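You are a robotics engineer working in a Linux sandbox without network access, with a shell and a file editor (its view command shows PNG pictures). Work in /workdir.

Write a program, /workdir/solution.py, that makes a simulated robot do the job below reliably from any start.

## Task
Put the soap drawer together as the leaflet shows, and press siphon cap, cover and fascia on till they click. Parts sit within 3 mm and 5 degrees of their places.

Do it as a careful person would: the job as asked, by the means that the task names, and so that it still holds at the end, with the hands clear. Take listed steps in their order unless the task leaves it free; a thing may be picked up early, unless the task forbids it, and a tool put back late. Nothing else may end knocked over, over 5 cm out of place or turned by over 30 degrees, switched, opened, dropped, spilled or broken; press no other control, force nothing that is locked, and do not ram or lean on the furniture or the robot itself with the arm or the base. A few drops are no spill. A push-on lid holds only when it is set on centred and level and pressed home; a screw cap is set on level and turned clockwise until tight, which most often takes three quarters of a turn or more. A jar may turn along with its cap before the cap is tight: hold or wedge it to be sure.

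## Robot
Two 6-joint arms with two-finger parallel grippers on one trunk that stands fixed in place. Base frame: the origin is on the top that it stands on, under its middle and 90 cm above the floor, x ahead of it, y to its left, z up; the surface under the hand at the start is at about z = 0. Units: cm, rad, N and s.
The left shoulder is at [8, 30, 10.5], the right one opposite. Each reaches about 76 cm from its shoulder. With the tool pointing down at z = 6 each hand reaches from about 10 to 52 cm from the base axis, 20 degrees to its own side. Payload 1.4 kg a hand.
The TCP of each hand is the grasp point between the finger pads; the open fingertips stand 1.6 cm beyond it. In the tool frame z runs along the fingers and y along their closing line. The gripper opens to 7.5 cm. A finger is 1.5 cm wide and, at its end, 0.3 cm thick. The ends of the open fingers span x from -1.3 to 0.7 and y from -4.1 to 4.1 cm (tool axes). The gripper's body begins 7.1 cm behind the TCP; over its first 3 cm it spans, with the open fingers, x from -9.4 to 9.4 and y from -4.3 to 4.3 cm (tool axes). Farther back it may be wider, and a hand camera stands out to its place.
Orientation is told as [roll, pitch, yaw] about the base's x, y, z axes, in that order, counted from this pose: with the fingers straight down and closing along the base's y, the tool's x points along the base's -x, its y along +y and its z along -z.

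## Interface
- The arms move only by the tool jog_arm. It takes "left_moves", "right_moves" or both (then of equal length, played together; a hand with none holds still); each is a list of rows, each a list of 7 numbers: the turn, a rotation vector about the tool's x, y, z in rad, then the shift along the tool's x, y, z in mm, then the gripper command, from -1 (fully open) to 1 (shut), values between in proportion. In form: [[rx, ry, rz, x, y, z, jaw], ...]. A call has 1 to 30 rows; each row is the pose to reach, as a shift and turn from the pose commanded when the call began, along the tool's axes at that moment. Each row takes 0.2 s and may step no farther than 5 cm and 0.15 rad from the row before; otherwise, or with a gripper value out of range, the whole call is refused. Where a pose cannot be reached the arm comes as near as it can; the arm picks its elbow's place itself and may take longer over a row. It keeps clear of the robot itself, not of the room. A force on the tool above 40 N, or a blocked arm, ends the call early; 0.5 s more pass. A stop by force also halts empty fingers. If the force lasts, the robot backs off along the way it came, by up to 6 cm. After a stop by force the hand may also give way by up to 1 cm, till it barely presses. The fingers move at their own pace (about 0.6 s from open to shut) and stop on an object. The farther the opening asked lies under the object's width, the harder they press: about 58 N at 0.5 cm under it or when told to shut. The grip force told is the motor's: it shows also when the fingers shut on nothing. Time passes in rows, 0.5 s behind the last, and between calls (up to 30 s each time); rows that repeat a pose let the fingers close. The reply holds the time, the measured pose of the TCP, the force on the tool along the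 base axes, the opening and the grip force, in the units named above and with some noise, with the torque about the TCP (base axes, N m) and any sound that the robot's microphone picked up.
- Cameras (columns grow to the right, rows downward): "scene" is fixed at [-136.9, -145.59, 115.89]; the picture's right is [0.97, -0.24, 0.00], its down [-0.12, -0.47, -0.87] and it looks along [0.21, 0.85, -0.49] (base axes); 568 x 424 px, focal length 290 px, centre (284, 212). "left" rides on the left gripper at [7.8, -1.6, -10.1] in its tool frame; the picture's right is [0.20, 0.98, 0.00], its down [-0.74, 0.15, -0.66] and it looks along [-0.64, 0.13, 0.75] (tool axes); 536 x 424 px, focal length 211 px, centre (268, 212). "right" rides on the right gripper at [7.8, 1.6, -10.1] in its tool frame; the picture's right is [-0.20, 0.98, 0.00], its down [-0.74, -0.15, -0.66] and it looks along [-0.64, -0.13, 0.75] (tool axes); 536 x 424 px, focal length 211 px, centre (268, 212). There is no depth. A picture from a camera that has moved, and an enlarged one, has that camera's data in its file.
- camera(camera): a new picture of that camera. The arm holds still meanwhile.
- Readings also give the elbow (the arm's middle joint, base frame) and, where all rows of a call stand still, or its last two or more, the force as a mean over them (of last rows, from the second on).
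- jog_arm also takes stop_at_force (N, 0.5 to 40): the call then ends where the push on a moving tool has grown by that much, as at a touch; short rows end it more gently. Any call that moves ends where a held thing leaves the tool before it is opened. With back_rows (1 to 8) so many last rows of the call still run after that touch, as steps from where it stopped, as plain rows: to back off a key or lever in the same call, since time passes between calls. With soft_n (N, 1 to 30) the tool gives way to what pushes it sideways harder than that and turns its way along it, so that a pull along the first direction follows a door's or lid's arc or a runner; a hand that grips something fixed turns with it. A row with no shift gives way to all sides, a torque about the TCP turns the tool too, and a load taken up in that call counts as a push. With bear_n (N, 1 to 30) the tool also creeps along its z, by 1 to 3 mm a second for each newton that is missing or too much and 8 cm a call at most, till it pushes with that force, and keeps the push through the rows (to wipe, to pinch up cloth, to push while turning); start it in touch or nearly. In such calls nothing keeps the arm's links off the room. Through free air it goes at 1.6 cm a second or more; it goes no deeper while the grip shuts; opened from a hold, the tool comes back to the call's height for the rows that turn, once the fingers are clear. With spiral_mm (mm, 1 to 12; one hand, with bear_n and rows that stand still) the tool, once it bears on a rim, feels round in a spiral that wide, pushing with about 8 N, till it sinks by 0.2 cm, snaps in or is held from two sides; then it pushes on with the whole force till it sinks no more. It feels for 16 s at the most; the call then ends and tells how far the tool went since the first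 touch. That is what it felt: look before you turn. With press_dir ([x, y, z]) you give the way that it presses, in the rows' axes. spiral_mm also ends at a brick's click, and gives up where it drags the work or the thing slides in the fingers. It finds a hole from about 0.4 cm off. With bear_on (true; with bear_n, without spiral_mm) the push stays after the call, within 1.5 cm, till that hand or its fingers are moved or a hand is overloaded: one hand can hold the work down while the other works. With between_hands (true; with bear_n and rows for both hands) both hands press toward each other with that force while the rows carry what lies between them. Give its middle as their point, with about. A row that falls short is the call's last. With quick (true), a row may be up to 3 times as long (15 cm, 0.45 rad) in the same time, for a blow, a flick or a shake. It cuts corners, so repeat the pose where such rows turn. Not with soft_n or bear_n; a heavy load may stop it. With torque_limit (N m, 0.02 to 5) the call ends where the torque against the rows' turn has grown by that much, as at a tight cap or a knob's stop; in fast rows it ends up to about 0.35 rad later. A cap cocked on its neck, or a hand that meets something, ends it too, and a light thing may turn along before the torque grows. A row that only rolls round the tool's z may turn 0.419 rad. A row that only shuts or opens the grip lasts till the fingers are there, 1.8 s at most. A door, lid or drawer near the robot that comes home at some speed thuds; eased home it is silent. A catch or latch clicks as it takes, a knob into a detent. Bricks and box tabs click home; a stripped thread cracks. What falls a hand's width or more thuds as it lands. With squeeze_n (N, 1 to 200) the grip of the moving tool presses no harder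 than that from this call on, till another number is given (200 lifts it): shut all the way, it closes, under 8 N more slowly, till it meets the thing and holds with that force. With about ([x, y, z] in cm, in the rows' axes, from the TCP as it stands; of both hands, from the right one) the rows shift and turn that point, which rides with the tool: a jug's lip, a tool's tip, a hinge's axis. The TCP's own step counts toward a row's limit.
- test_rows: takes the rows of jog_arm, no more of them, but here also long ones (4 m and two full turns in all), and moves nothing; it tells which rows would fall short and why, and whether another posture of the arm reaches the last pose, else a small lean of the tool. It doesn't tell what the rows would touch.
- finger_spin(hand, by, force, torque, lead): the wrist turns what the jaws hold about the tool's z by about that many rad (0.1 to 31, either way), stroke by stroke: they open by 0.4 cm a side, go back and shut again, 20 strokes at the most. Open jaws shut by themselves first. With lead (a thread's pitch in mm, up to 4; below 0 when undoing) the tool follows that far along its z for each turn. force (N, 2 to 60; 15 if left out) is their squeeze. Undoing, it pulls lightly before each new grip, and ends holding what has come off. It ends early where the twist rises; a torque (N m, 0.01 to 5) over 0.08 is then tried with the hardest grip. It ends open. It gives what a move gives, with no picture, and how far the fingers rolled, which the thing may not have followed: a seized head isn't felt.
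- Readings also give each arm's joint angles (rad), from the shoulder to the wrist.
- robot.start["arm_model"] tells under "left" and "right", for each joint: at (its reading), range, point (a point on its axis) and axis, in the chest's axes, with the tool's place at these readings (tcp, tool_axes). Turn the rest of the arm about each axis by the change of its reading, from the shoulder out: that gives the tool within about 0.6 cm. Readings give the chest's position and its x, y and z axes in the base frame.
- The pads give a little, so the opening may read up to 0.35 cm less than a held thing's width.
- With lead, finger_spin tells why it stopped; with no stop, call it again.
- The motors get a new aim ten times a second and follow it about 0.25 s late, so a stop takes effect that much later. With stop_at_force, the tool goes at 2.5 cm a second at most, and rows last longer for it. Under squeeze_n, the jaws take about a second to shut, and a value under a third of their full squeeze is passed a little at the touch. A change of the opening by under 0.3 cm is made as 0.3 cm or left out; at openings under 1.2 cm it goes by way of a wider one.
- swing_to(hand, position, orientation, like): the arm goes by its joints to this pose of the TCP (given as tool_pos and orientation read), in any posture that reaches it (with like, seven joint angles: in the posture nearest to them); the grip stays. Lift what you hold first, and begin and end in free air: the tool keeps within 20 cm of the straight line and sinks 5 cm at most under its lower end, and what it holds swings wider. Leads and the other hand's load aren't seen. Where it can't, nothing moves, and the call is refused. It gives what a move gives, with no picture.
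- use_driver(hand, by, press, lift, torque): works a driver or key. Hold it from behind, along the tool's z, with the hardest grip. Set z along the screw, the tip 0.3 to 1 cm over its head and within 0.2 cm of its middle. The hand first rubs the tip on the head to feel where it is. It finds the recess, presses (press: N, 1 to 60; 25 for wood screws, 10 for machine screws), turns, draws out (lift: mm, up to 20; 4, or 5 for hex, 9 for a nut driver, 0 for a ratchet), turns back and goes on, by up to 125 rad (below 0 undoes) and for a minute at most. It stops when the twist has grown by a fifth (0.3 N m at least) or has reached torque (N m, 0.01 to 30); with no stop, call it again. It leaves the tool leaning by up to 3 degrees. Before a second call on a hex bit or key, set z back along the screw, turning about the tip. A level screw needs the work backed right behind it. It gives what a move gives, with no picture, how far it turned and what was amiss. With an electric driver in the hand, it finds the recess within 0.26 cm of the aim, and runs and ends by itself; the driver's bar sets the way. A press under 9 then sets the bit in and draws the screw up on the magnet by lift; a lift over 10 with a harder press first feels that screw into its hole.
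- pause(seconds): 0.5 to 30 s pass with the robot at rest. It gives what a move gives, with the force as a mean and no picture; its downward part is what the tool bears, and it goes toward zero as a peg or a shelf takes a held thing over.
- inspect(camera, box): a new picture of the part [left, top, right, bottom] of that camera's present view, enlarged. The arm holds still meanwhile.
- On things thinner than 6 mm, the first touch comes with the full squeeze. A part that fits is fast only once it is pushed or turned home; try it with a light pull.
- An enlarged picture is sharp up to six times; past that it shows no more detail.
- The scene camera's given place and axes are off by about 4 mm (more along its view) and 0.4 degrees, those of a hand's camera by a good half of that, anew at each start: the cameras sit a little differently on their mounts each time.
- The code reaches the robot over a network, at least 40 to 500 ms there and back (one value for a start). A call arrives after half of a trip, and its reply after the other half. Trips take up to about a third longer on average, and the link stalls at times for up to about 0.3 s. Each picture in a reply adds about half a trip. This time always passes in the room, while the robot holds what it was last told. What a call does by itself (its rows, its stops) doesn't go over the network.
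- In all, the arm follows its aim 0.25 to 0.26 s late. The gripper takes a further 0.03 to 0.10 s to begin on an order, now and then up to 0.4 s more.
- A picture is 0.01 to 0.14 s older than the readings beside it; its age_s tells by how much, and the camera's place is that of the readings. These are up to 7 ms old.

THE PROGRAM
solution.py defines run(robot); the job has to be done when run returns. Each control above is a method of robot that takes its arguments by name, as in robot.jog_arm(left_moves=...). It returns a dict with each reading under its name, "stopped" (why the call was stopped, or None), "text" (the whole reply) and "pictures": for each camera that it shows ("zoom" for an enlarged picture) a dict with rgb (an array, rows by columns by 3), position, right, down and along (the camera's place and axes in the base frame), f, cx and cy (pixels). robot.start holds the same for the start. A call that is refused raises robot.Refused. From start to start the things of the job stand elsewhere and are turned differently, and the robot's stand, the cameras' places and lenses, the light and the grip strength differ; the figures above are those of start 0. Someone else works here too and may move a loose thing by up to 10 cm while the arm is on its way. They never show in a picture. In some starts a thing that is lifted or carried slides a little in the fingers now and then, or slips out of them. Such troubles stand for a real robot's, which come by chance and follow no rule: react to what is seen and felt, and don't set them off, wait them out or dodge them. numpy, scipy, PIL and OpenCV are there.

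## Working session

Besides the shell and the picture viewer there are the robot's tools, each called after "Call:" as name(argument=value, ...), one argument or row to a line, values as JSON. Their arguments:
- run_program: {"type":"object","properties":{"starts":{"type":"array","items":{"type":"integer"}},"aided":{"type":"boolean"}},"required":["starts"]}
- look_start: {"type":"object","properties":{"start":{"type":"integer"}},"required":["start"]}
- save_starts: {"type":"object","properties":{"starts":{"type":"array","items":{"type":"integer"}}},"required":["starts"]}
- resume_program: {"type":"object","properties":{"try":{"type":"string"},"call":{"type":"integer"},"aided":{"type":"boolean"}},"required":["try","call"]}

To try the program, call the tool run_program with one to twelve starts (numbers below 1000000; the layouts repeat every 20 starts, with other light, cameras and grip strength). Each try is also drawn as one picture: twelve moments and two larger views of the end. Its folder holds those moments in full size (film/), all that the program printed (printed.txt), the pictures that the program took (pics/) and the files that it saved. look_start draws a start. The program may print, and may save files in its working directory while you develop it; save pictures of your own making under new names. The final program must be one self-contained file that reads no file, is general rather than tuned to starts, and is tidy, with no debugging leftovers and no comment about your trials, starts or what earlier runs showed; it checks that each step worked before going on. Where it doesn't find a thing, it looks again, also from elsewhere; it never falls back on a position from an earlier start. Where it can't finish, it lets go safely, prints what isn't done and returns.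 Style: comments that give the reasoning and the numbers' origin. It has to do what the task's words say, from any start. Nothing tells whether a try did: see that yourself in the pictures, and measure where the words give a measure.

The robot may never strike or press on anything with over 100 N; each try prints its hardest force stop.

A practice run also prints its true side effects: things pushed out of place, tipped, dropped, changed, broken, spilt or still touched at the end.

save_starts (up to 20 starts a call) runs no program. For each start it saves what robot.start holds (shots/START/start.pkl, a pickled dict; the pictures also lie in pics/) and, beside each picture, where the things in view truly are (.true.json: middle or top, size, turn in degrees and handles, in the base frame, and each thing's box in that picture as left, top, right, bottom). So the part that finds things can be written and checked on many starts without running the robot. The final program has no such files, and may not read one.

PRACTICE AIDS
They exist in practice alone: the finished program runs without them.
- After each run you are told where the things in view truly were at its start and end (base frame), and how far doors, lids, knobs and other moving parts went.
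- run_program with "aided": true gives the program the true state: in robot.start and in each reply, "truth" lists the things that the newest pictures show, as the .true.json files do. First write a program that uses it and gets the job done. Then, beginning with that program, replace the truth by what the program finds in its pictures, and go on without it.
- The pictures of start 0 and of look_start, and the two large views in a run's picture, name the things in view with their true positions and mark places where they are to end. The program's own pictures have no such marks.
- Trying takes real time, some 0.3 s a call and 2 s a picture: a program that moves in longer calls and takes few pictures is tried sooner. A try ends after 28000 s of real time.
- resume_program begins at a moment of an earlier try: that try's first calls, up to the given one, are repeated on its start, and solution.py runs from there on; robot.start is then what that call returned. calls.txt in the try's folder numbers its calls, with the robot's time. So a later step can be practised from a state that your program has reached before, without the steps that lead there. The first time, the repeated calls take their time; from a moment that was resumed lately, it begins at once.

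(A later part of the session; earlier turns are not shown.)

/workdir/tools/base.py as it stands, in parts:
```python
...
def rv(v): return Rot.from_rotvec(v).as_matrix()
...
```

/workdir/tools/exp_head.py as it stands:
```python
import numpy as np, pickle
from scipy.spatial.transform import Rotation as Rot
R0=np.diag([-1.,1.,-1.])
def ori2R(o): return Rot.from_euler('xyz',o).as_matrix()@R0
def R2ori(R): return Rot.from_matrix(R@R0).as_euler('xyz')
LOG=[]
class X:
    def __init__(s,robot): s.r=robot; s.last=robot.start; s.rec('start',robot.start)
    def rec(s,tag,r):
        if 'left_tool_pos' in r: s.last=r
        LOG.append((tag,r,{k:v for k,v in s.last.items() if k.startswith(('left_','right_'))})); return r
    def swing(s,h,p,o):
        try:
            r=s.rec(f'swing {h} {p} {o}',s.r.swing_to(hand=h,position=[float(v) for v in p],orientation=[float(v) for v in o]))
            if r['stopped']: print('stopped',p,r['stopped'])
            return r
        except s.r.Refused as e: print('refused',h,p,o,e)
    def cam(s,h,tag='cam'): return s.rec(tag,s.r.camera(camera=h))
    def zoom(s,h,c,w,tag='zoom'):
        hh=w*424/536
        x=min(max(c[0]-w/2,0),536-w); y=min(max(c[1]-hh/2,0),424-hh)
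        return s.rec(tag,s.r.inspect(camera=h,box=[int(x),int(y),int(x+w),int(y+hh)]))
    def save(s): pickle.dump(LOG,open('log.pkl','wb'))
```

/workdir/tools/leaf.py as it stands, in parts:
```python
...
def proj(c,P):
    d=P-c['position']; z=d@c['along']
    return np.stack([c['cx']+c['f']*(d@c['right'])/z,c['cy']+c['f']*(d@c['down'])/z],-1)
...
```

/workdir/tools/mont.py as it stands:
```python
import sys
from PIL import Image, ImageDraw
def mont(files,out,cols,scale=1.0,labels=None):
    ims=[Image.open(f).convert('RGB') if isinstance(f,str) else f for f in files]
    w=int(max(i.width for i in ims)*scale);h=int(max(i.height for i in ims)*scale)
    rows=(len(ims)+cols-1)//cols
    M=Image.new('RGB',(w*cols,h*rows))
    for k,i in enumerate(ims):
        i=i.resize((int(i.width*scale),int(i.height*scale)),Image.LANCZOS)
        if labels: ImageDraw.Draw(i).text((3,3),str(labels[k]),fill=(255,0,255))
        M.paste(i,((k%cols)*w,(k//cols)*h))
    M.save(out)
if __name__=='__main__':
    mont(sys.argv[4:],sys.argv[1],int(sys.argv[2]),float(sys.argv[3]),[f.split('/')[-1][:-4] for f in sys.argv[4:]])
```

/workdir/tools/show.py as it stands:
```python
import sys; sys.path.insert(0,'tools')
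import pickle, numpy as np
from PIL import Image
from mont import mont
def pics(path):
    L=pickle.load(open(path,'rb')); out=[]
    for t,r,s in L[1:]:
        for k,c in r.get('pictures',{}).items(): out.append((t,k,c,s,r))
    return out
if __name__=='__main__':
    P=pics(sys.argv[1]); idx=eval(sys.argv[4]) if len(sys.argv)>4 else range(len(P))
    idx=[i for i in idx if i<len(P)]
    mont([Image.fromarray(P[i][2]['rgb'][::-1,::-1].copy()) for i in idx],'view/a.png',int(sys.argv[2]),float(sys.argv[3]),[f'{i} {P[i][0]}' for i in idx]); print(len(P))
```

View /workdir/view/a.png

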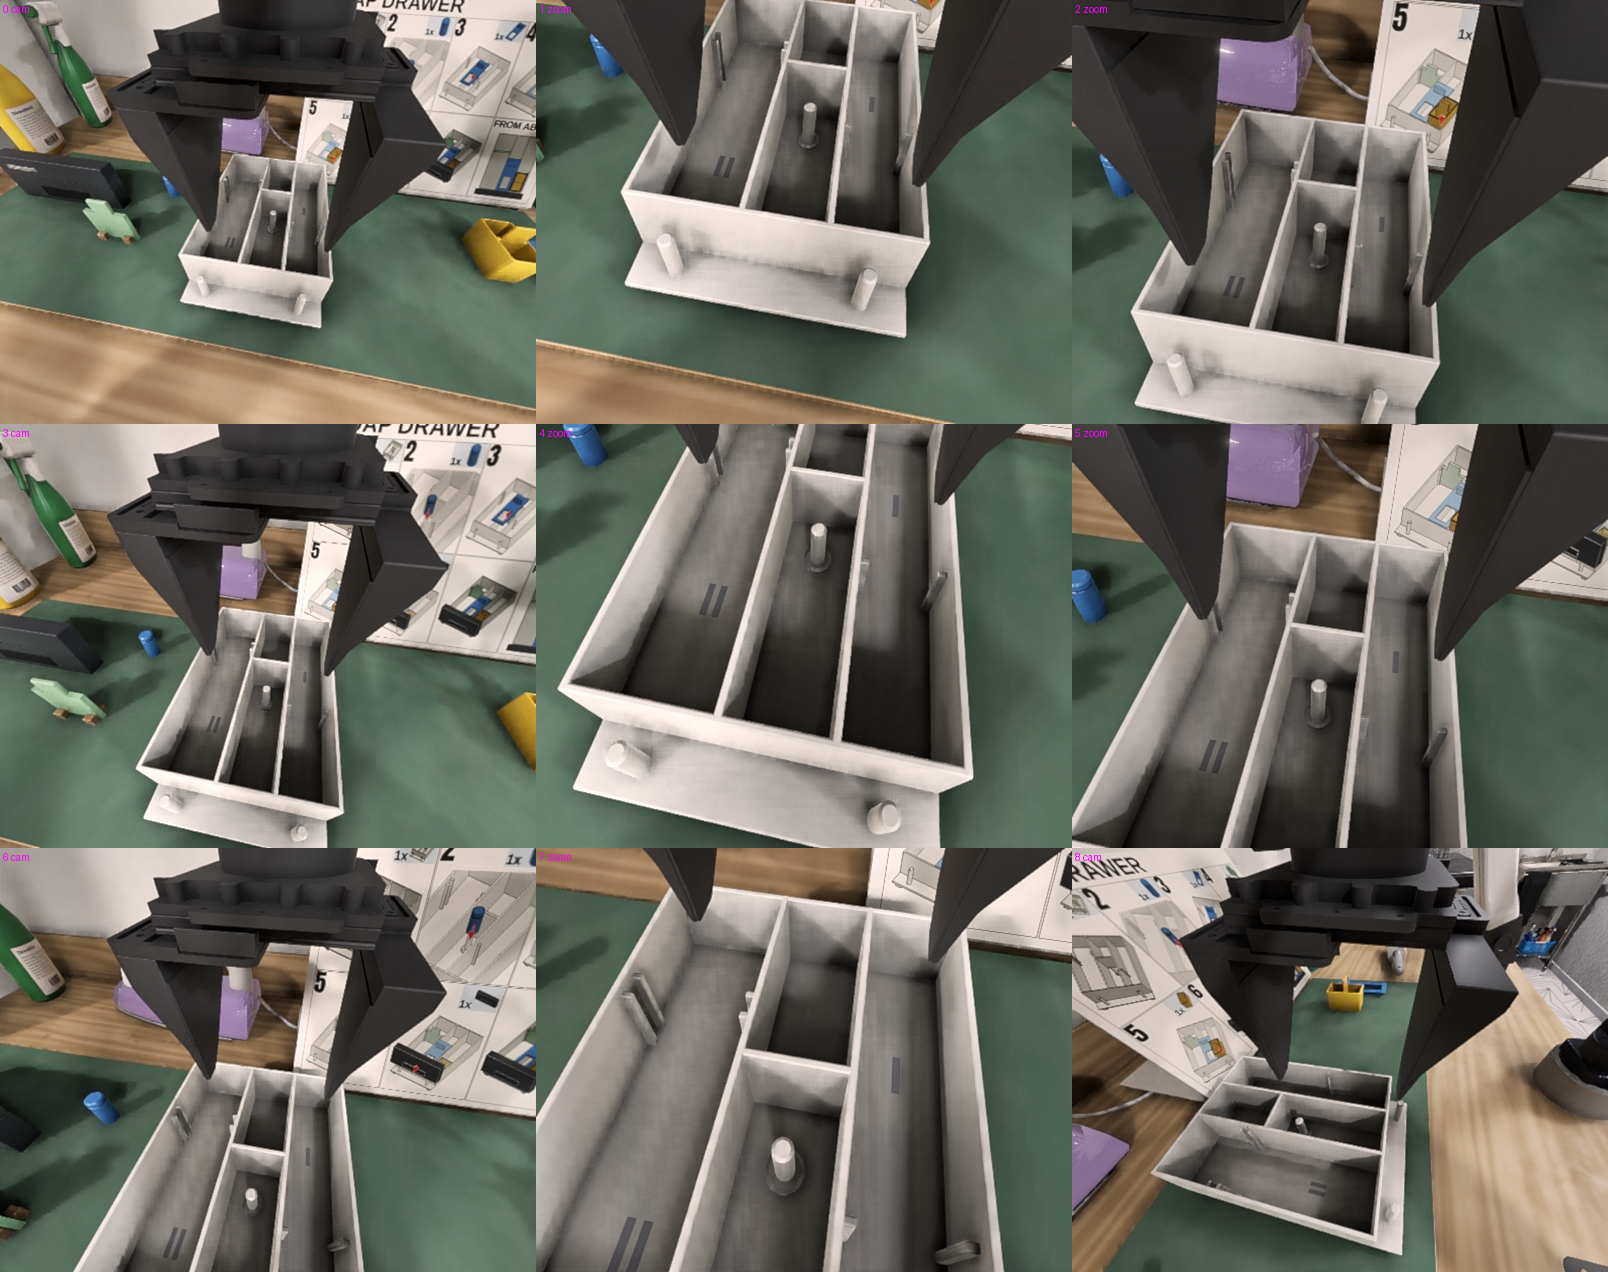

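```bash
cd /workdir; python3 tools/show.py runs/004_start4/log.pkl 3 1.0 "[9,10,12,13,15,17,19,20,22]"; cp view/a.png view/b.png;  python3 tools/show.py runs/004_start4/log.pkl 3 1.0 "[24,26,28,29,31,32,34,35,25]"
```

```text
36
36
```

View /workdir/view/b.png

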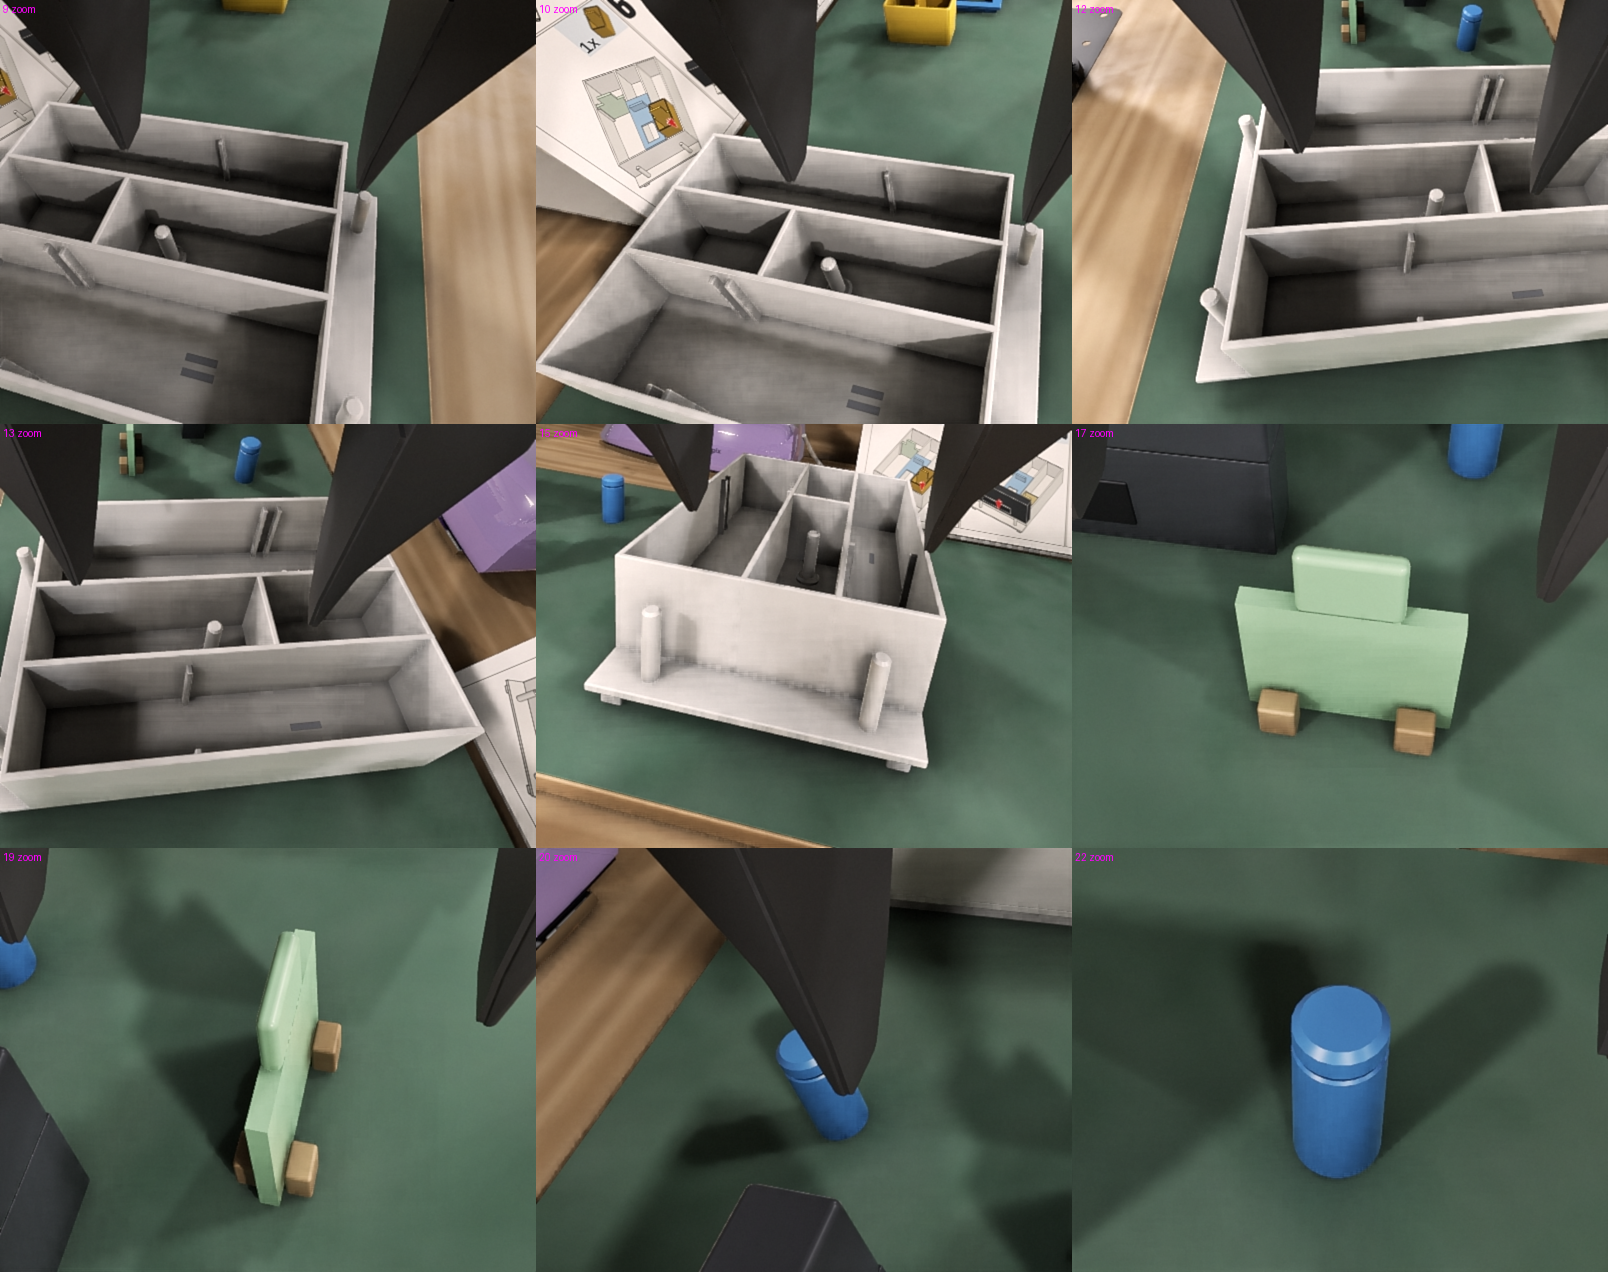

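View /workdir/view/a.png

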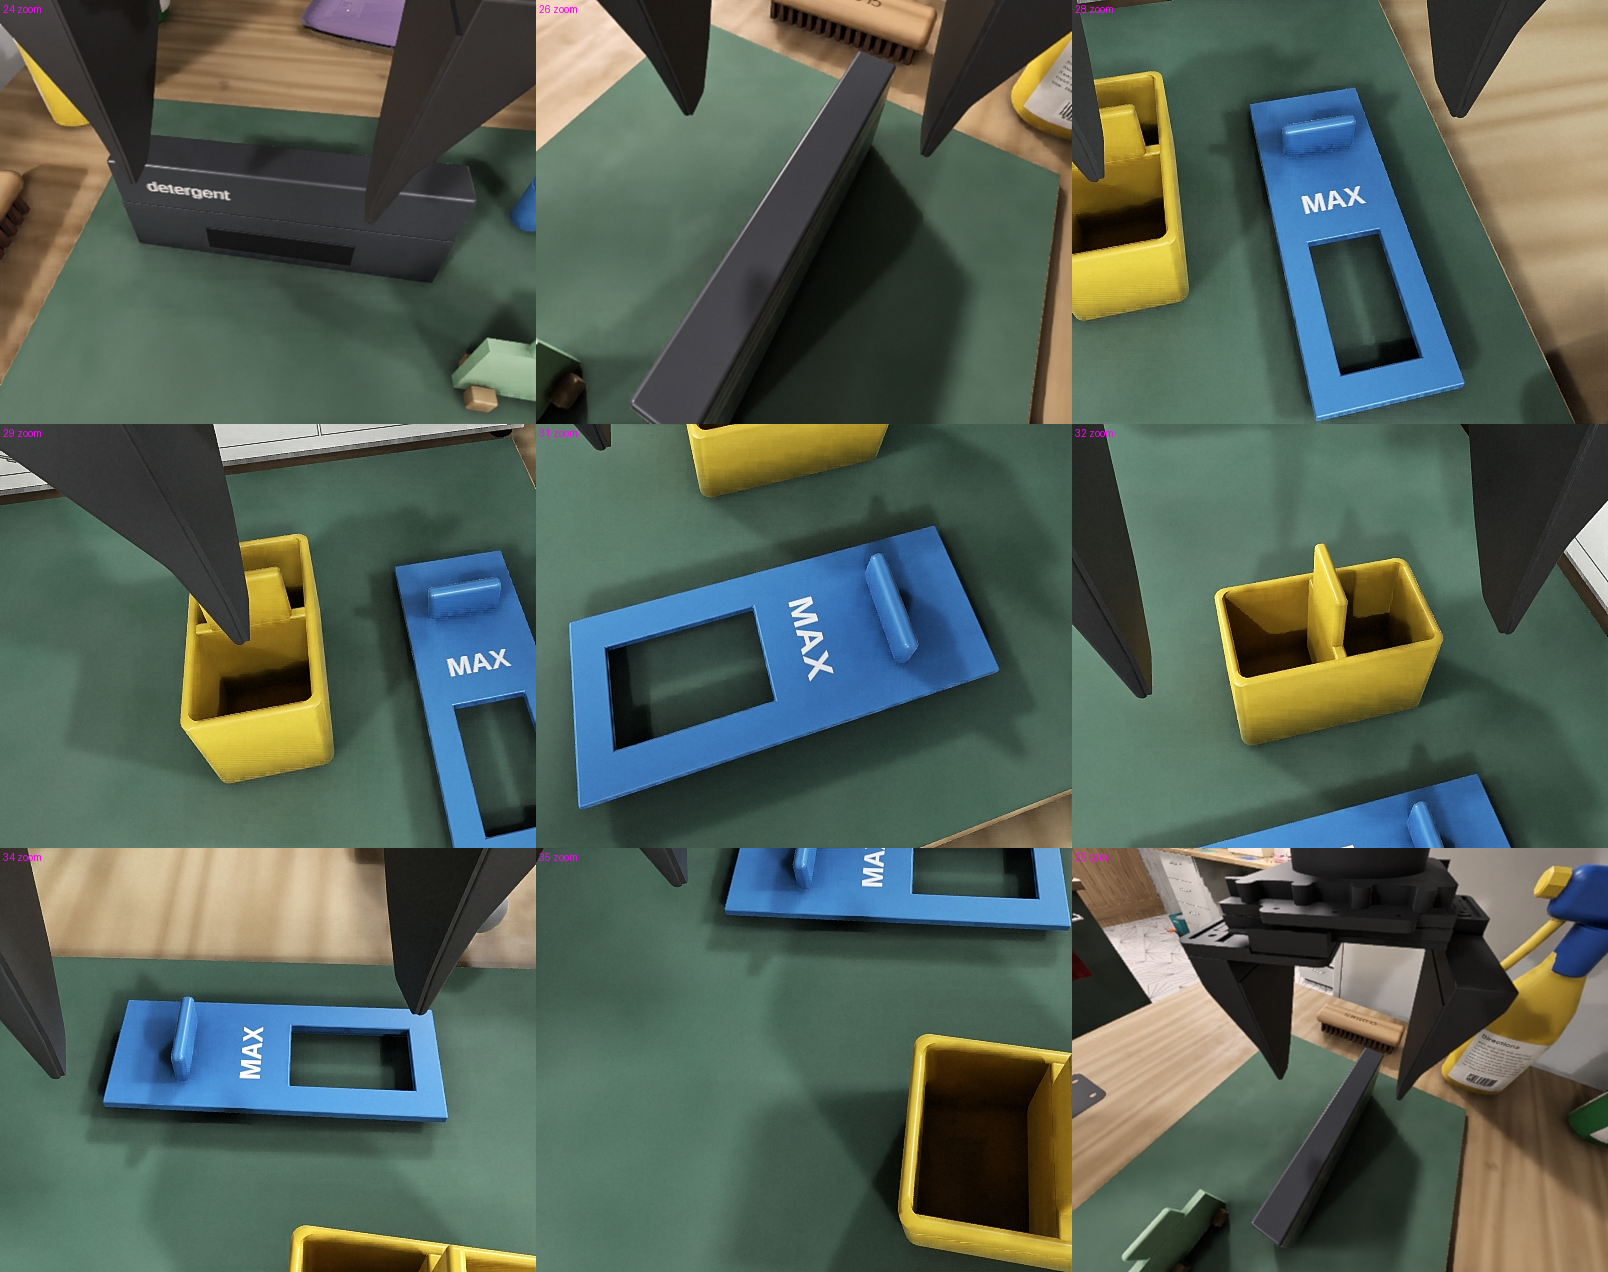

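```bash
cd /workdir; cat > tools/geo.py <<'E'
"""offline geometry calibration: parametric box models fitted to many pictures"""
import sys; sys.path.insert(0,'tools')
from base import *
import cv2
from scipy.optimize import least_squares
def T_(R,p): T=np.eye(4);T[:3,:3]=R;T[:3,3]=p;return T
def inv(T): return T_(T[:3,:3].T,-T[:3,:3].T@T[:3,3])
def ap(T,P): return P@T[:3,:3].T+T[:3,3]
def camT(c): return T_(Rot.from_matrix(np.stack([c['right'],c['down'],c['along']],1)).as_matrix(),c['position'])
def pj(c,X,k=(1,0)):
    x=X[...,:2]/X[...,2:]; x=x*(k[0]+k[1]*(x**2).sum(-1,keepdims=True))
    return x*c['f']+[c['cx']-.5,c['cy']-.5]
def step(T,d): return T_(rv(d[3:]),d[:3])@T
def inside(B,P): return ((P[:,None]>B[None,:,0])&(P[:,None]<B[None,:,1])).all(2).any(1)
def hits(B,o,P,tmax=1-1e-3):
    d=P-o; d=np.where(np.abs(d)<1e-9,1e-9,d)
    a=(B[None,:,0]-o)/d[:,None];b=(B[None,:,1]-o)/d[:,None]
    t0=np.minimum(a,b).max(2);t1=np.maximum(a,b).min(2)
    return ((t0<t1-1e-4)&(t0<tmax)&(t1>0)).any(1)
def edges(B,sp):
    """index description of samples on convex box edges"""
    out=[]
    for i,b in enumerate(B):
        for a in range(3):
            u,v=(a+1)%3,(a+2)%3; L=b[1,a]-b[0,a]; n=max(1,int(L/sp))
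            for su in (0,1):
                for sv in (0,1):
                    for k in range(n):
                        w=np.zeros(3);w[a]=(k+.5)/n;w[u]=su;w[v]=sv
                        out.append((i,w,np.eye(3)[a],np.eye(3)[u]*(2*su-1),np.eye(3)[v]*(2*sv-1)))
    I,W,D,N1,N2=map(np.array,zip(*out))
    P=B[I,0]+W*(B[I,1]-B[I,0]); e=.02
    ok=~inside(B,P+e*N1-e*N2)&~inside(B,P-e*N1+e*N2)&~inside(B,P+e*N1+e*N2)
    return I[ok],W[ok],D[ok],N1[ok],N2[ok]
def profiles(img,uv,n,R,tw=2):
    s=np.arange(-R,R+.01,.5); t=np.stack([-n[:,1],n[:,0]],1); acc=0
    for k in np.linspace(-tw,tw,5):
        m=(uv[:,None]+s[None,:,None]*n[:,None]+k*t[:,None]).astype(np.float32)
        acc=acc+cv2.remap(img,m[...,0],m[...,1],cv2.INTER_CUBIC,borderMode=cv2.BORDER_REPLICATE)
    return s,acc/5
def measure(c,T,B,R,sp=.4,white=True,minz=-1,mask=None):
    I,W,D,N1,N2=edges(B,sp); P=B[I,0]+W*(B[I,1]-B[I,0]); o=inv(T)[:3,3]
    f1=((o-P)*N1).sum(1)>0;f2=((o-P)*N2).sum(1)>0
    X=ap(T,P); uv=pj(c,X)
    ok=(f1|f2)&~hits(B,o,P+.005*(N1+N2))&(X[:,2]>1)&(uv>4).all(1)&(uv<[531,419]).all(1)&(P[:,2]>minz)
    t=pj(c,ap(T,P+.01*D))-uv; t/=np.linalg.norm(t,axis=1)[:,None]+1e-12; n=np.stack([-t[:,1],t[:,0]],1)
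    top1=(N1[:,2]>.5)&f1;top2=(N2[:,2]>.5)&f2
    into=np.where((top1|(f1&~f2))[:,None],-N2,-N1)
    sg=np.sign(((pj(c,ap(T,P+.01*into))-uv)*n).sum(1)); n=n*sg[:,None]
    outer=(f1^f2)&~hits(B,o,P+.06*(N1+N2),1e3)
    if white: ok&=top1|top2|outer
    if mask is not None: ok&=~mask(c,uv)
    img=cv2.GaussianBlur(c['rgb'].astype(np.float32),(0,0),.7)
    k=np.nonzero(ok)[0]
    if len(k)==0: return None
    s,pr=profiles(img,uv[k],n[k],R+1)
    g=pr[:,2:]-pr[:,:-2]; s=s[1:-1]
    g=g.mean(2) if white else np.linalg.norm(g,axis=2)
    pk=np.zeros_like(g,bool);pk[:,1:-1]=(g[:,1:-1]>g[:,:-2])&(g[:,1:-1]>=g[:,2:])
    sc=np.where(pk,np.maximum(g,0)**.5*np.exp(-.5*(s/(.6*R))**2),0); j=sc.argmax(1).clip(1,len(s)-2); r=np.arange(len(k))
    a,b,cc=g[r,j-1],g[r,j],g[r,j+1]; d=s[j]+.5*np.clip(.5*(a-cc)/(a-2*b+cc-1e-9),-1,1)
    good=(sc.max(1)>0)&(b>3)
    k=k[good]
    return dict(I=I[k],W=W[k],n=n[k],uv=uv[k]+d[good,None]*n[k],w=np.minimum(b[good]/15,1),outer=outer[k])
def resid(c,T,B,m,k=(1,0)):
    P=B[m['I'],0]+m['W']*(B[m['I'],1]-B[m['I'],0])
    return ((pj(c,ap(T,P),k)-m['uv'])*m['n']).sum(1)
def fitpose(c,T,B,Rs,**kw):
    for R in Rs:
        m=measure(c,T,B,R,**kw)
        r=least_squares(lambda d:resid(c,step(T,d),B,m)*m['w'],np.zeros(6),loss='cauchy',f_scale=max(.3,R/6),x_scale=[1,1,1,.05,.05,.05],max_nfev=20)
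        T=step(T,r.x)
    return T,m
def draw(c,T,B,m=None,sc=2,extra=None):
    im=cv2.resize(c['rgb'],None,fx=sc,fy=sc,interpolation=cv2.INTER_CUBIC)
    I,W,D,N1,N2=edges(B,.12); P=B[I,0]+W*(B[I,1]-B[I,0]); o=inv(T)[:3,3]
    ok=~hits(B,o,P+.005*(N1+N2))&(ap(T,P)[:,2]>1); P=P[ok]
    if extra is not None: P=np.vstack([P,extra])
    for u in (pj(c,ap(T,P))+.5)*sc-.5:
        if 0<=u[0]<im.shape[1]-1 and 0<=u[1]<im.shape[0]-1: im[int(round(u[1])),int(round(u[0]))]=(255,0,0)
    return im[::-1,::-1].copy()
def box(x0,x1,y0,y1,z0,z1): return [[min(x0,x1),min(y0,y1),z0],[max(x0,x1),max(y0,y1),z1]]
def bundle(views,Ts,g,free,model,Rs,lens=False,**kw):
    k=[1,0]
    for R in Rs:
        B=model(g); ms=[measure(c,T,B,R,**kw) for c,T in zip(views,Ts)]
        n=len(free)+2
        def f(x):
            gg=dict(g); 
            for i,a in enumerate(free): gg[a]=g[a]+x[i]
            B=model(gg); kk=(1+x[n-2],x[n-1]) if lens else (1,0)
            return np.concatenate([resid(c,step(T,x[n+6*i:n+6*i+6]),B,m,kk)*m['w'] for i,(c,T,m) in enumerate(zip(views,Ts,ms))]+[x[:n]*.3])
        r=least_squares(f,np.zeros(n+6*len(views)),loss='cauchy',f_scale=.3,x_scale='jac',max_nfev=15); x=r.x
        for i,a in enumerate(free): g[a]=g[a]+x[i]
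        Ts=[step(T,x[n+6*i:n+6*i+6]) for i,T in enumerate(Ts)]
        print(R,'med',np.median(np.abs(r.fun)).round(3),'lens',x[n-2:n].round(4),{a:round(float(g[a]),3) for a in free})
    return g,Ts
E
cat > tools/tubcal.py <<'E'
from geo import *
from show import pics
from mont import mont
from PIL import Image
P=pics('runs/004_start4/log.pkl')
g=dict(w=7.5,t=.25,xf=-8.8,xb=11.2,xl=-11.2,h=6.4,z0=.5,z1=.8,d1=1.45,d2=-3.0,xc=3.0,td=.25,hd=6.4,hc=6.4)
def model(g):
    w,t,xf,xb,h,z0,z1,td=[g[k] for k in 'w t xf xb h z0 z1 td'.split()]
    return np.array([box(g['xl'],xb,-w,w,z0,z1),box(xf,xb,w-t,w,z1,h),box(xf,xb,-w+t,-w,z1,h),box(xf,xf+t,-w,w,z1,h),box(xb-t,xb,-w,w,z1,h),
      box(xf,xb,g['d1']-td/2,g['d1']+td/2,z1,g['hd']),box(xf,xb,g['d2']-td/2,g['d2']+td/2,z1,g['hd']),box(g['xc']-td/2,g['xc']+td/2,g['d2'],g['d1'],z1,g['hc'])])
FL,FR,BL,BR,LL,LR=[-8.8,7.5,6.4],[-8.8,-7.5,6.4],[11.2,7.5,6.4],[11.2,-7.5,6.4],[-11.2,7.5,.8],[-11.2,-7.5,.8]
C1,C2,F1,F2=[3,1.45,6.4],[3,-3,6.4],[-8.7,1.45,6.4],[-8.7,-3,6.4]
clk={2:[(FL,60,312),(FR,367,360),(BL,168,111),(BR,354,130),(LL,63,403)],
 4:[(FL,22,262),(FR,437,354),(LL,37,362),(C1,255,46),(C2,330,55)],
 7:[(BL,150,36),(BR,428,70),(C1,206,206),(C2,315,222)],
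 10:[(BL,1,369),(BR,182,134),(FR,477,175),(C1,224,275),(C2,257,210),(F1,458,328)],
 12:[(FR,150,343),(FL,193,70),(LR,125,381),(C1,410,144),(C2,427,211)],
 15:[(FL,79,129),(FR,410,193),(LL,48,261),(LR,392,338),(BL,210,30),(BR,372,52)]}
grp={2:[0,1,2],4:[3,4,5],7:[6,7],10:[8,9,10],12:[11,12,13],15:[14,15]}
Tw=T_(np.eye(3),[34.3,16,.9]); views=[];Ts=[];ids=[]
for i,pts in clk.items():
    c=P[i][2]; T0=inv(camT(c))@Tw
    X=np.array([p[0] for p in pts]);U=np.array([[535-p[1],423-p[2]] for p in pts])
    r=least_squares(lambda d:np.r_[(pj(c,ap(step(T0,d),X))-U).ravel(),d[:3],d[3:]*10],np.zeros(6)); T=step(T0,r.x)
    print(i,np.abs(r.fun[:-6]).max().round(1),r.x.round(3))
    for j in grp[i]:
        Tj,m=fitpose(P[j][2],T,model(g),[4,3,2]); views.append(P[j][2]);Ts.append(Tj);ids.append(j)
g,Ts=bundle(views,Ts,g,['t','xf','xb','xl','z0','z1','d1','d2','xc','td','hd','hc'],model,[4,3,2,2],lens=True)
pickle.dump((g,dict(zip(ids,Ts))),open('tools/tub.pkl','wb'))
for j,T in zip(ids,Ts):
    E=camT(P[j][2])@T; print(j,P[j][2]['f'],P[j][2]['cx'],E[:3,3].round(2),np.degrees(Rot.from_matrix(E[:3,:3]).as_rotvec()).round(2))
mont([Image.fromarray(draw(P[j][2],Ts[ids.index(j)],model(g),sc=1.5)) for j in (4,15,10,12)],'view/a.png',2)
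E
time python3 tools/tubcal.py
```

```text
2 2.3 [ 0.509  1.616  0.438  0.078  0.045 -0.014]
4 3.5 [-2.160e-01  1.307e+00  4.610e-01  7.500e-02  6.300e-02  1.000e-03]
7 2.4 [ 1.85  -0.483  1.063  0.002 -0.043 -0.052]
10 3.4 [ 1.292 -0.24  -0.334  0.05  -0.041 -0.08 ]
12 3.4 [-1.716  1.12   1.159  0.019  0.105  0.023]
15 3.4 [0.805 0.993 1.059 0.065 0.038 0.007]
4 med 0.174 lens [ 0.0028 -0.0022] {'t': 0.278, 'xf': -8.841, 'xb': 11.065, 'xl': -11.284, 'z0': 1.021, 'z1': 1.063, 'd1': 1.465, 'd2': -2.85, 'xc': 2.984, 'td': 0.293, 'hd': 6.384, 'hc': 6.385}
3 med 0.16 lens [ 0.0013 -0.0011] {'t': 0.279, 'xf': -8.844, 'xb': 11.076, 'xl': -11.285, 'z0': 1.064, 'z1': 1.069, 'd1': 1.466, 'd2': -2.85, 'xc': 2.976, 'td': 0.292, 'hd': 6.379, 'hc': 6.392}
2 med 0.151 lens [ 0.0012 -0.0012] {'t': 0.279, 'xf': -8.843, 'xb': 11.074, 'xl': -11.284, 'z0': 1.062, 'z1': 1.065, 'd1': 1.467, 'd2': -2.85, 'xc': 2.976, 'td': 0.292, 'hd': 6.377, 'hc': 6.394}
2 med 0.152 lens [ 0.0012 -0.0012] {'t': 0.279, 'xf': -8.843, 'xb': 11.074, 'xl': -11.284, 'z0': 1.06, 'z1': 1.064, 'd1': 1.467, 'd2': -2.85, 'xc': 2.976, 'td': 0.292, 'hd': 6.377, 'hc': 6.394}
0 211.1 268.0 [33.44 17.72  0.32] [1.13 4.35 2.32]
1 422.1 272.0 [33.45 17.72  0.29] [1.12 4.29 2.3 ]
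2 422.1 298.0 [33.45 17.72  0.29] [1.12 4.29 2.29]
3 211.1 268.0 [33.39 17.11  0.83] [0.6  4.37 2.39]
4 422.1 250.0 [33.4  17.11  0.82] [0.61 4.26 2.4 ]
5 422.1 286.0 [33.39 17.12  0.81] [0.66 4.42 2.41]
6 211.1 268.0 [33.58 16.54  1.39] [0.27 4.39 2.39]
7 422.1 256.0 [33.59 16.54  1.37] [0.3  4.32 2.41]
8 211.1 268.0 [33.3  17.71  0.49] [1.91 4.44 2.24]
9 422.1 292.0 [33.32 17.7   0.48] [1.79 4.26 2.25]
10 422.1 162.0 [33.32 17.69  0.47] [1.73 4.2  2.3 ]
11 211.1 268.0 [33.33 17.05  0.71] [-0.04  4.72  2.53]
12 422.1 190.0 [33.33 17.07  0.71] [0.12 4.49 2.5 ]
13 422.1 340.0 [33.34 17.07  0.71] [0.13 4.4  2.46]
14 211.1 268.0 [34.   17.84 -0.33] [0.78 3.78 1.57]
15 422.1 260.0 [34.01 17.85 -0.34] [0.88 3.79 1.6 ]
real	0m16.232s
user	0m25.426s
sys	0m0.360s
```

View /workdir/view/a.png

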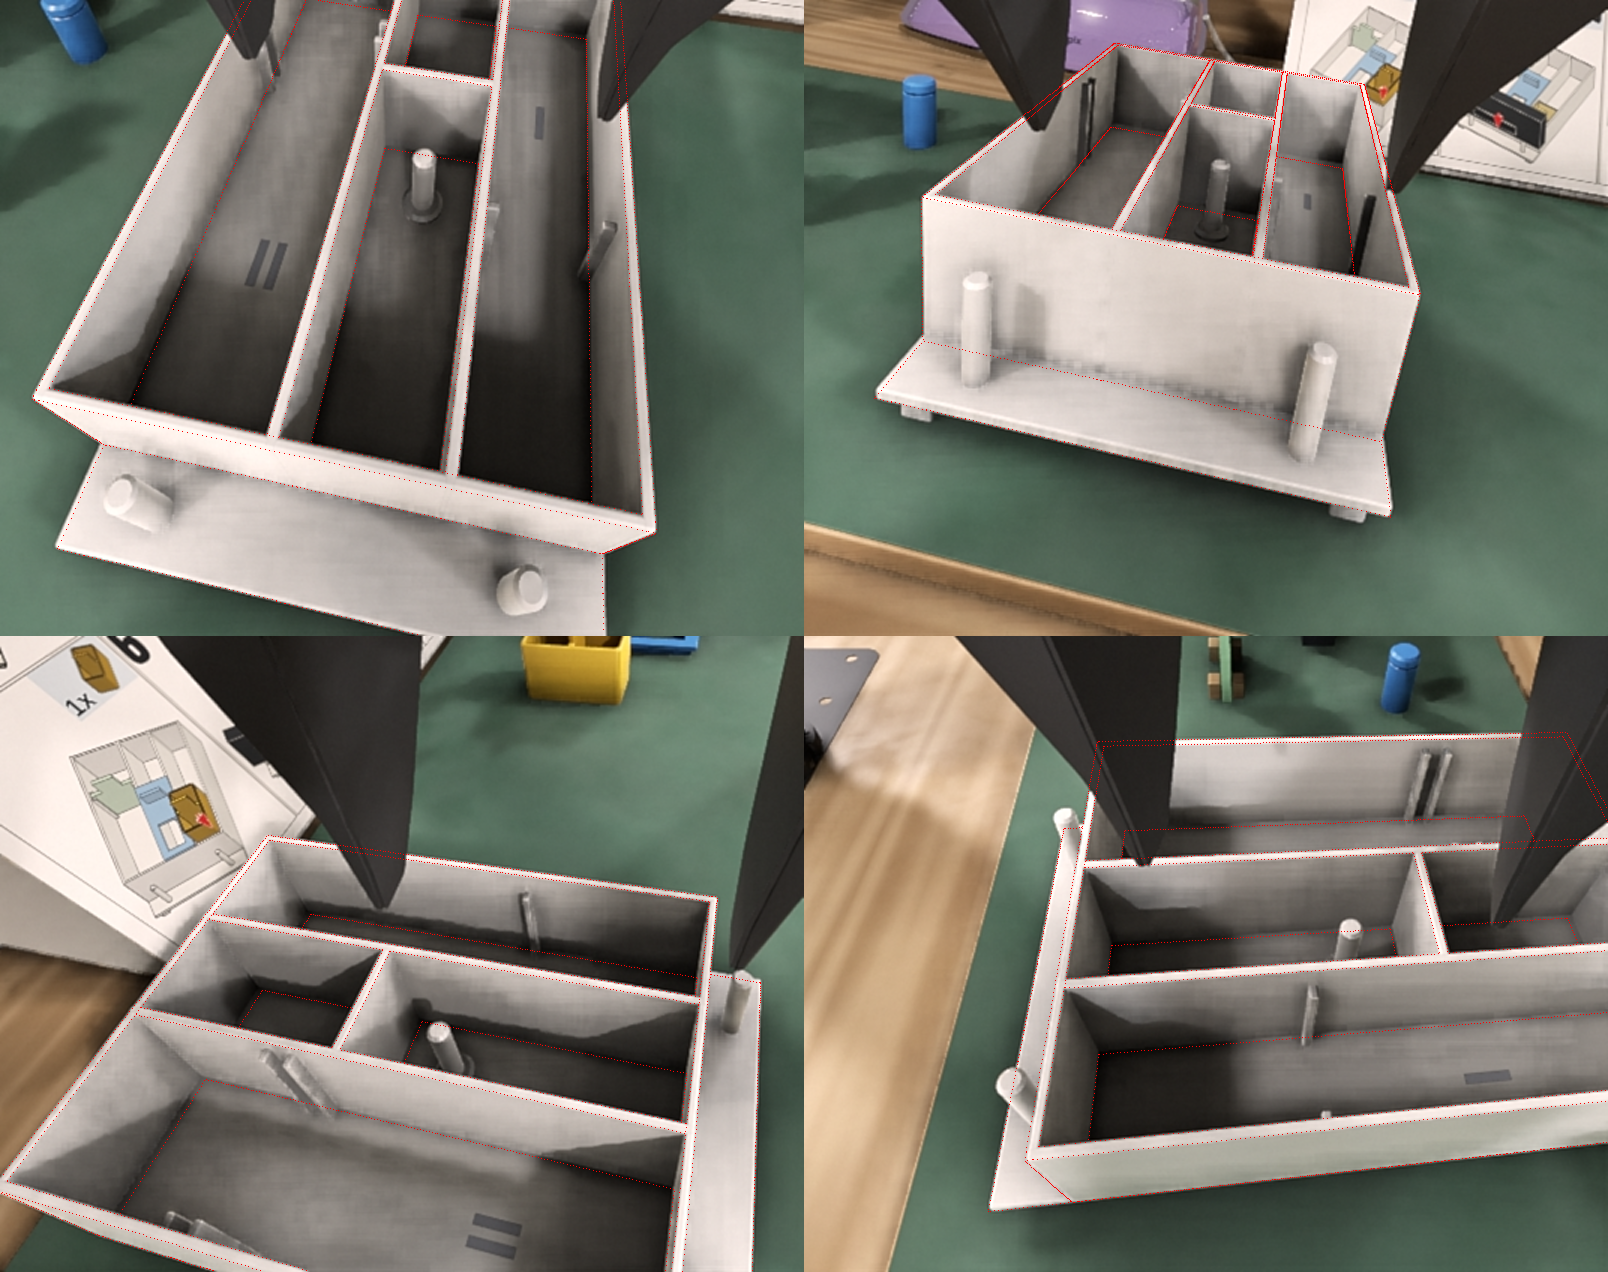

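```bash
cd /workdir; cat > tools/kin1.py <<'E'
from geo import *
from show import pics
P=pics('runs/004_start4/log.pkl')
st=pickle.load(open('runs/004_start4/log.pkl','rb'))[0][1]
A=Arm(st['arm_model']['left'],st['chest position'])
g,Ts=pickle.load(open('tools/tub.pkl','rb'))
Tw=T_(np.eye(3),[34.3+.1,16,.9])
D=[]
for j in (0,3,6,8,11,14):
    s=P[j][3]; q=np.array(s['left_joint angles'])[[0,1,3,4,5,6]]
    Tt=T_(ori2R(s['left_orientation']),s['left_tool_pos']); M=inv(Tt)@camT(P[j][2])
    p,R=A.fk(q); print(q,(p-s['left_tool_pos']).round(2),M[:3,3].round(2))
    D.append((q,M,Tw@inv(Ts[j])))
M=np.mean([d[1] for d in D],0)
def f(x,nn):
    out=[]
    for q,_,Tc in D:
        p,R=A.fk(q+x[:6]); E=inv(Tc)@T_(R,p)@M@T_(rv(x[9:12]),x[6:9])
        out+=[E[:3,3],20*Rot.from_matrix(E[:3,:3]).as_rotvec()]
    return np.r_[np.concatenate(out),x[6:9]*.3,x[9:12]*15]
r=least_squares(f,np.zeros(12),args=(0,)); print(np.degrees(r.x[:6]).round(2),r.x[6:9].round(2),np.degrees(r.x[9:]).round(2)); print(r.fun[:36].reshape(6,6).round(2))
E
python3 tools/kin1.py; cat runs/004_start4/calls.txt | head -8
```

```text
[ 0.559 -0.019  1.707  1.447  1.56   0.557] [-0.01  0.02  0.  ] [  7.73  -1.59 -10.06]
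[0.435 0.244 1.41  1.487 1.562 0.44 ] [-0.02  0.   -0.02] [  7.75  -1.63 -10.04]
[0.351 0.557 1.065 1.52  1.564 0.356] [ 0.04  0.   -0.02] [  7.73  -1.66 -10.04]
[ 0.614  0.066  1.581  1.487  1.569 -0.887] [-0.    0.01 -0.  ] [  7.82  -1.62 -10.02]
[0.426 0.141 1.571 1.428 1.569 1.726] [0.02 0.01 0.02] [  7.79  -1.67 -10.03]
[ 0.862 -0.438  2.157  1.075  1.937  0.798] [ 0.03 -0.02  0.04] [  7.8   -1.66 -10.01]
[ 2.29 -2.42  2.77 -4.13  1.22 -0.2 ] [-0.04 -0.13 -0.29] [-0.51  0.05  0.07]
[[ 0.21 -0.03  0.14 -0.03  0.04  0.09]
 [-0.16  0.04 -0.08 -0.    0.05  0.09]
 [-0.62  0.26 -0.24 -0.02  0.05  0.06]
 [ 0.3  -0.05 -0.12  0.05 -0.16  0.01]
 [-0.34  0.04 -0.13  0.07  0.25  0.12]
 [ 0.62 -0.26  0.48  0.04 -0.24 -0.39]]
1 1.0 s swing_to
2 2.2 s swing_to
3 3.3 s pause
4 3.5 s camera
5 3.7 s inspect
6 3.9 s inspect
7 5.0 s swing_to
8 6.2 s pause
```

```bash
cd /workdir; cat tools/exp_head.py > solution.py; cat >> solution.py <<'E'
def Ryp(yaw,pitch,roll=0,spin=0):
    R=Rot.from_euler('z',yaw).as_matrix()@Rot.from_euler('y',pitch).as_matrix()@Rot.from_euler('x',roll).as_matrix()@Rot.from_euler('z',spin).as_matrix()@R0
    return R2ori(R)
def run(robot):
    x=X(robot)
    def view(h,p,o):
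        if x.swing(h,p,o) is None: return
        x.rec('pause',robot.pause(seconds=0.5))
        x.cam(h)
    def jog(d,rot=(0,0,0),n=1,pic=True):
        rows=[[*(np.array(rot)*(k+1)/n),*(np.array(d)*(k+1)/n),-1] for k in range(n)]
        r=x.rec(f'jog {d} {rot}',robot.jog_arm(left_moves=[[float(v) for v in w] for w in rows]))
        if pic: x.cam('left','camj')
    robot.jog_arm(left_moves=[[0,0,0,0,0,-25,-1]])
    x.swing('left',[33,29,16],[0,0,0])
    rng=np.random.default_rng(1)
    view('left',[24,16,16],[0,0,0])
    for k in range(26):
        yaw=rng.choice([0,0,-1.57,-1.57,1.2,-0.8]); 
        p=[rng.uniform(24,40),rng.uniform(10,24),rng.uniform(12,14.5)]
        view('left',p,[rng.uniform(-.08,.08),rng.uniform(-.15,.03),yaw])
    view('left',[33,16,13],[0,0,0])
    for ax in range(3):
        for s in (1,1,1,1,1,1,-1,-1,-1,-1,-1,-1,-1,-1,1,1):
            d=[0,0,0]; d[ax]=s*1.0; jog(d,pic=True)
    x.save()
E
```

```text
(no output)
```

Call:
run_program(
  starts=[4,7],
  aided=true,
)

```text
start 4: the program ran to its end; ended at 127 s after 182 calls; force stops 0; side effects: none; picture: runs/005_start4/film.png
truly, at the start (base frame, cm): soap drawer tub middle [34.3, 16.0, 4.1], turned -90.0 degrees; liquid gate middle [30.5, 36.0, 4.3], turned -90.0 degrees; bleach insert middle [36.5, -15.0, 4.2], turned -90.0 degrees; siphon cap middle [40.5, 33.0, 2.9], turned -90.0 degrees; softener cover middle [34.5, -22.5, 2.2], turned -90.0 degrees; drawer fascia middle [36.5, 47.5, 4.6], turned -90.0 degrees; green project board middle [34.5, 16.0, 1.1], turned -90.0 degrees; steamer switch middle [55.0, -30.7, 5.6], turned to -0.0 degrees (shut 0.0, open 50.0); garment steamer middle [52.2, -40.4, 11.8], turned -90.0 degrees; steamer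 lid middle [55.0, -36.7, 15.5], turned to -0.0 degrees (shut 0.0, open 95.0); iron heat dial middle [62.5, 33.5, 7.9], turned to 0.0 degrees (shut 0.0, open 270.0); leaflet middle [59.0, -7.8, 13.7], turned -90.0 degrees; iron middle [62.5, 35.0, 7.6], turned -90.0 degrees; lint roller middle [27.0, -40.0, 2.6], turned -85.0 degrees; steam button middle [55.0, -45.2, 15.2], slid to -0.0 (shut 0.0, open 0.3); starch spray bottle middle [48.9, 66.0, 11.6], turned -170.0 degrees
truly, at the end (base frame, cm): soap drawer tub middle [32.4, 8.4, 4.1], turned -95.0 degrees; liquid gate middle [30.5, 36.0, 4.3], turned -90.0 degrees; bleach insert middle [36.5, -15.0, 4.2], turned -90.0 degrees; siphon cap middle [40.5, 33.0, 2.9], turned -90.0 degrees; softener cover middle [34.5, -22.5, 2.2], turned -90.0 degrees; drawer fascia middle [36.5, 47.5, 4.6], turned -90.0 degrees; green project board middle [34.5, 16.0, 1.1], turned -90.0 degrees; steamer switch middle [55.0, -30.7, 5.6], turned to -0.0 degrees (shut 0.0, open 50.0); garment steamer middle [52.2, -40.4, 11.8], turned -90.0 degrees; steamer lid middle [55.0, -36.7, 15.5], turned to -0.0 degrees (shut 0.0, open 95.0); leaflet middle [59.0, -7.8, 13.7], turned -90.0 degrees; lint roller middle [27.0, -40.0, 2.6], turned -85.0 degrees; steam button middle [55.0, -45.2, 15.2], slid to -0.0 (shut 0.0, open 0.3); iron middle [62.5, 35.0, 7.6], turned -90.0 degrees; iron cord middle [67.2, 6.9, 3.4]; garment steamer plug middle [72.8, -45.0, 17.2], turned -90.0 degrees
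truly, parts that move: steamer switch turns from 0 (shut) to 50 (open) degrees: -0 at the start, -0 to -0 on the way, -0 at the end; steamer lid turns from 0 (shut) to 95 (open) degrees: -0 at the start, -0 to -0 on the way, -0 at the end; iron heat dial turns from 0 (shut) to 270 (open) degrees: 0 at the start, 0 to 0 on the way, 0 at the end; steam button slides from 0 (shut) to 3 (open) mm: -0 at the start, -0 to -0 on the way, -0 at the end

start 7: the program ran to its end; ended at 130 s after 182 calls; force stops 0; side effects: none; picture: runs/005_start7/film.png
truly, at the start (base frame, cm): soap drawer tub middle [34.3, 16.0, 4.1], turned -90.0 degrees; liquid gate middle [30.5, 36.0, 4.3], turned -90.0 degrees; bleach insert middle [36.5, -15.0, 4.2], turned -90.0 degrees; siphon cap middle [40.5, 33.0, 2.9], turned -90.0 degrees; softener cover middle [34.5, -22.5, 2.2], turned -90.0 degrees; drawer fascia middle [36.5, 47.5, 4.6], turned -90.0 degrees; green project board middle [34.5, 16.0, 1.1], turned -90.0 degrees; steamer switch middle [55.0, -30.7, 5.6], turned to -0.0 degrees (shut 0.0, open 50.0); garment steamer middle [52.2, -40.4, 11.8], turned -90.0 degrees; steamer lid middle [55.0, -36.7, 15.5], turned to -0.0 degrees (shut 0.0, open 95.0); iron heat dial middle [62.5, 33.5, 7.9], turned to 0.0 degrees (shut 0.0, open 270.0); leaflet middle [59.0, -7.8, 13.7], turned -90.0 degrees; iron middle [62.5, 35.0, 7.6], turned -90.0 degrees; lint roller middle [27.0, -40.0, 2.6], turned -85.0 degrees; steam button middle [55.0, -45.2, 15.2], slid to -0.0 (shut 0.0, open 0.3); garment steamer cord middle [68.1, -43.5, 3.8]
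truly, at the end (base frame, cm): soap drawer tub middle [34.3, 16.0, 4.1], turned -90.0 degrees; liquid gate middle [30.5, 36.0, 4.3], turned -90.0 degrees; bleach insert middle [36.5, -15.0, 4.2], turned -90.0 degrees; siphon cap middle [40.5, 33.0, 2.9], turned -90.0 degrees; softener cover middle [34.5, -22.5, 2.2], turned -90.0 degrees; drawer fascia middle [36.5, 47.5, 4.6], turned -90.0 degrees; green project board middle [34.5, 16.0, 1.1], turned -90.0 degrees; steamer switch middle [55.0, -30.7, 5.6], turned to -0.0 degrees (shut 0.0, open 50.0); garment steamer middle [52.2, -40.4, 11.8], turned -90.0 degrees; steamer lid middle [55.0, -36.7, 15.5], turned to -0.0 degrees (shut 0.0, open 95.0); leaflet middle [59.0, -7.8, 13.7], turned -90.0 degrees; lint roller middle [27.0, -40.0, 2.6], turned -85.0 degrees; steam button middle [55.0, -45.2, 15.2], slid to -0.0 (shut 0.0, open 0.3); iron middle [62.5, 35.0, 7.6], turned -90.0 degrees; iron cord middle [67.2, 6.9, 3.4]; garment steamer cord middle [68.1, -43.5, 3.8]
truly, parts that move: steamer switch turns from 0 (shut) to 50 (open) degrees: -0 at the start, -0 to -0 on the way, -0 at the end; steamer lid turns from 0 (shut) to 95 (open) degrees: -0 at the start, -0 to -0 on the way, -0 at the end; iron heat dial turns from 0 (shut) to 270 (open) degrees: 0 at the start, 0 to 0 on the way, 0 at the end; steam button slides from 0 (shut) to 3 (open) mm: -0 at the start, -0 to -0 on the way, -0 at the end
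```

```bash
cd /workdir; ls runs; cat runs/00[56]*/printed.txt
```

```text
002_start0
003_start0
004_start4
005_start4
005_start7
```

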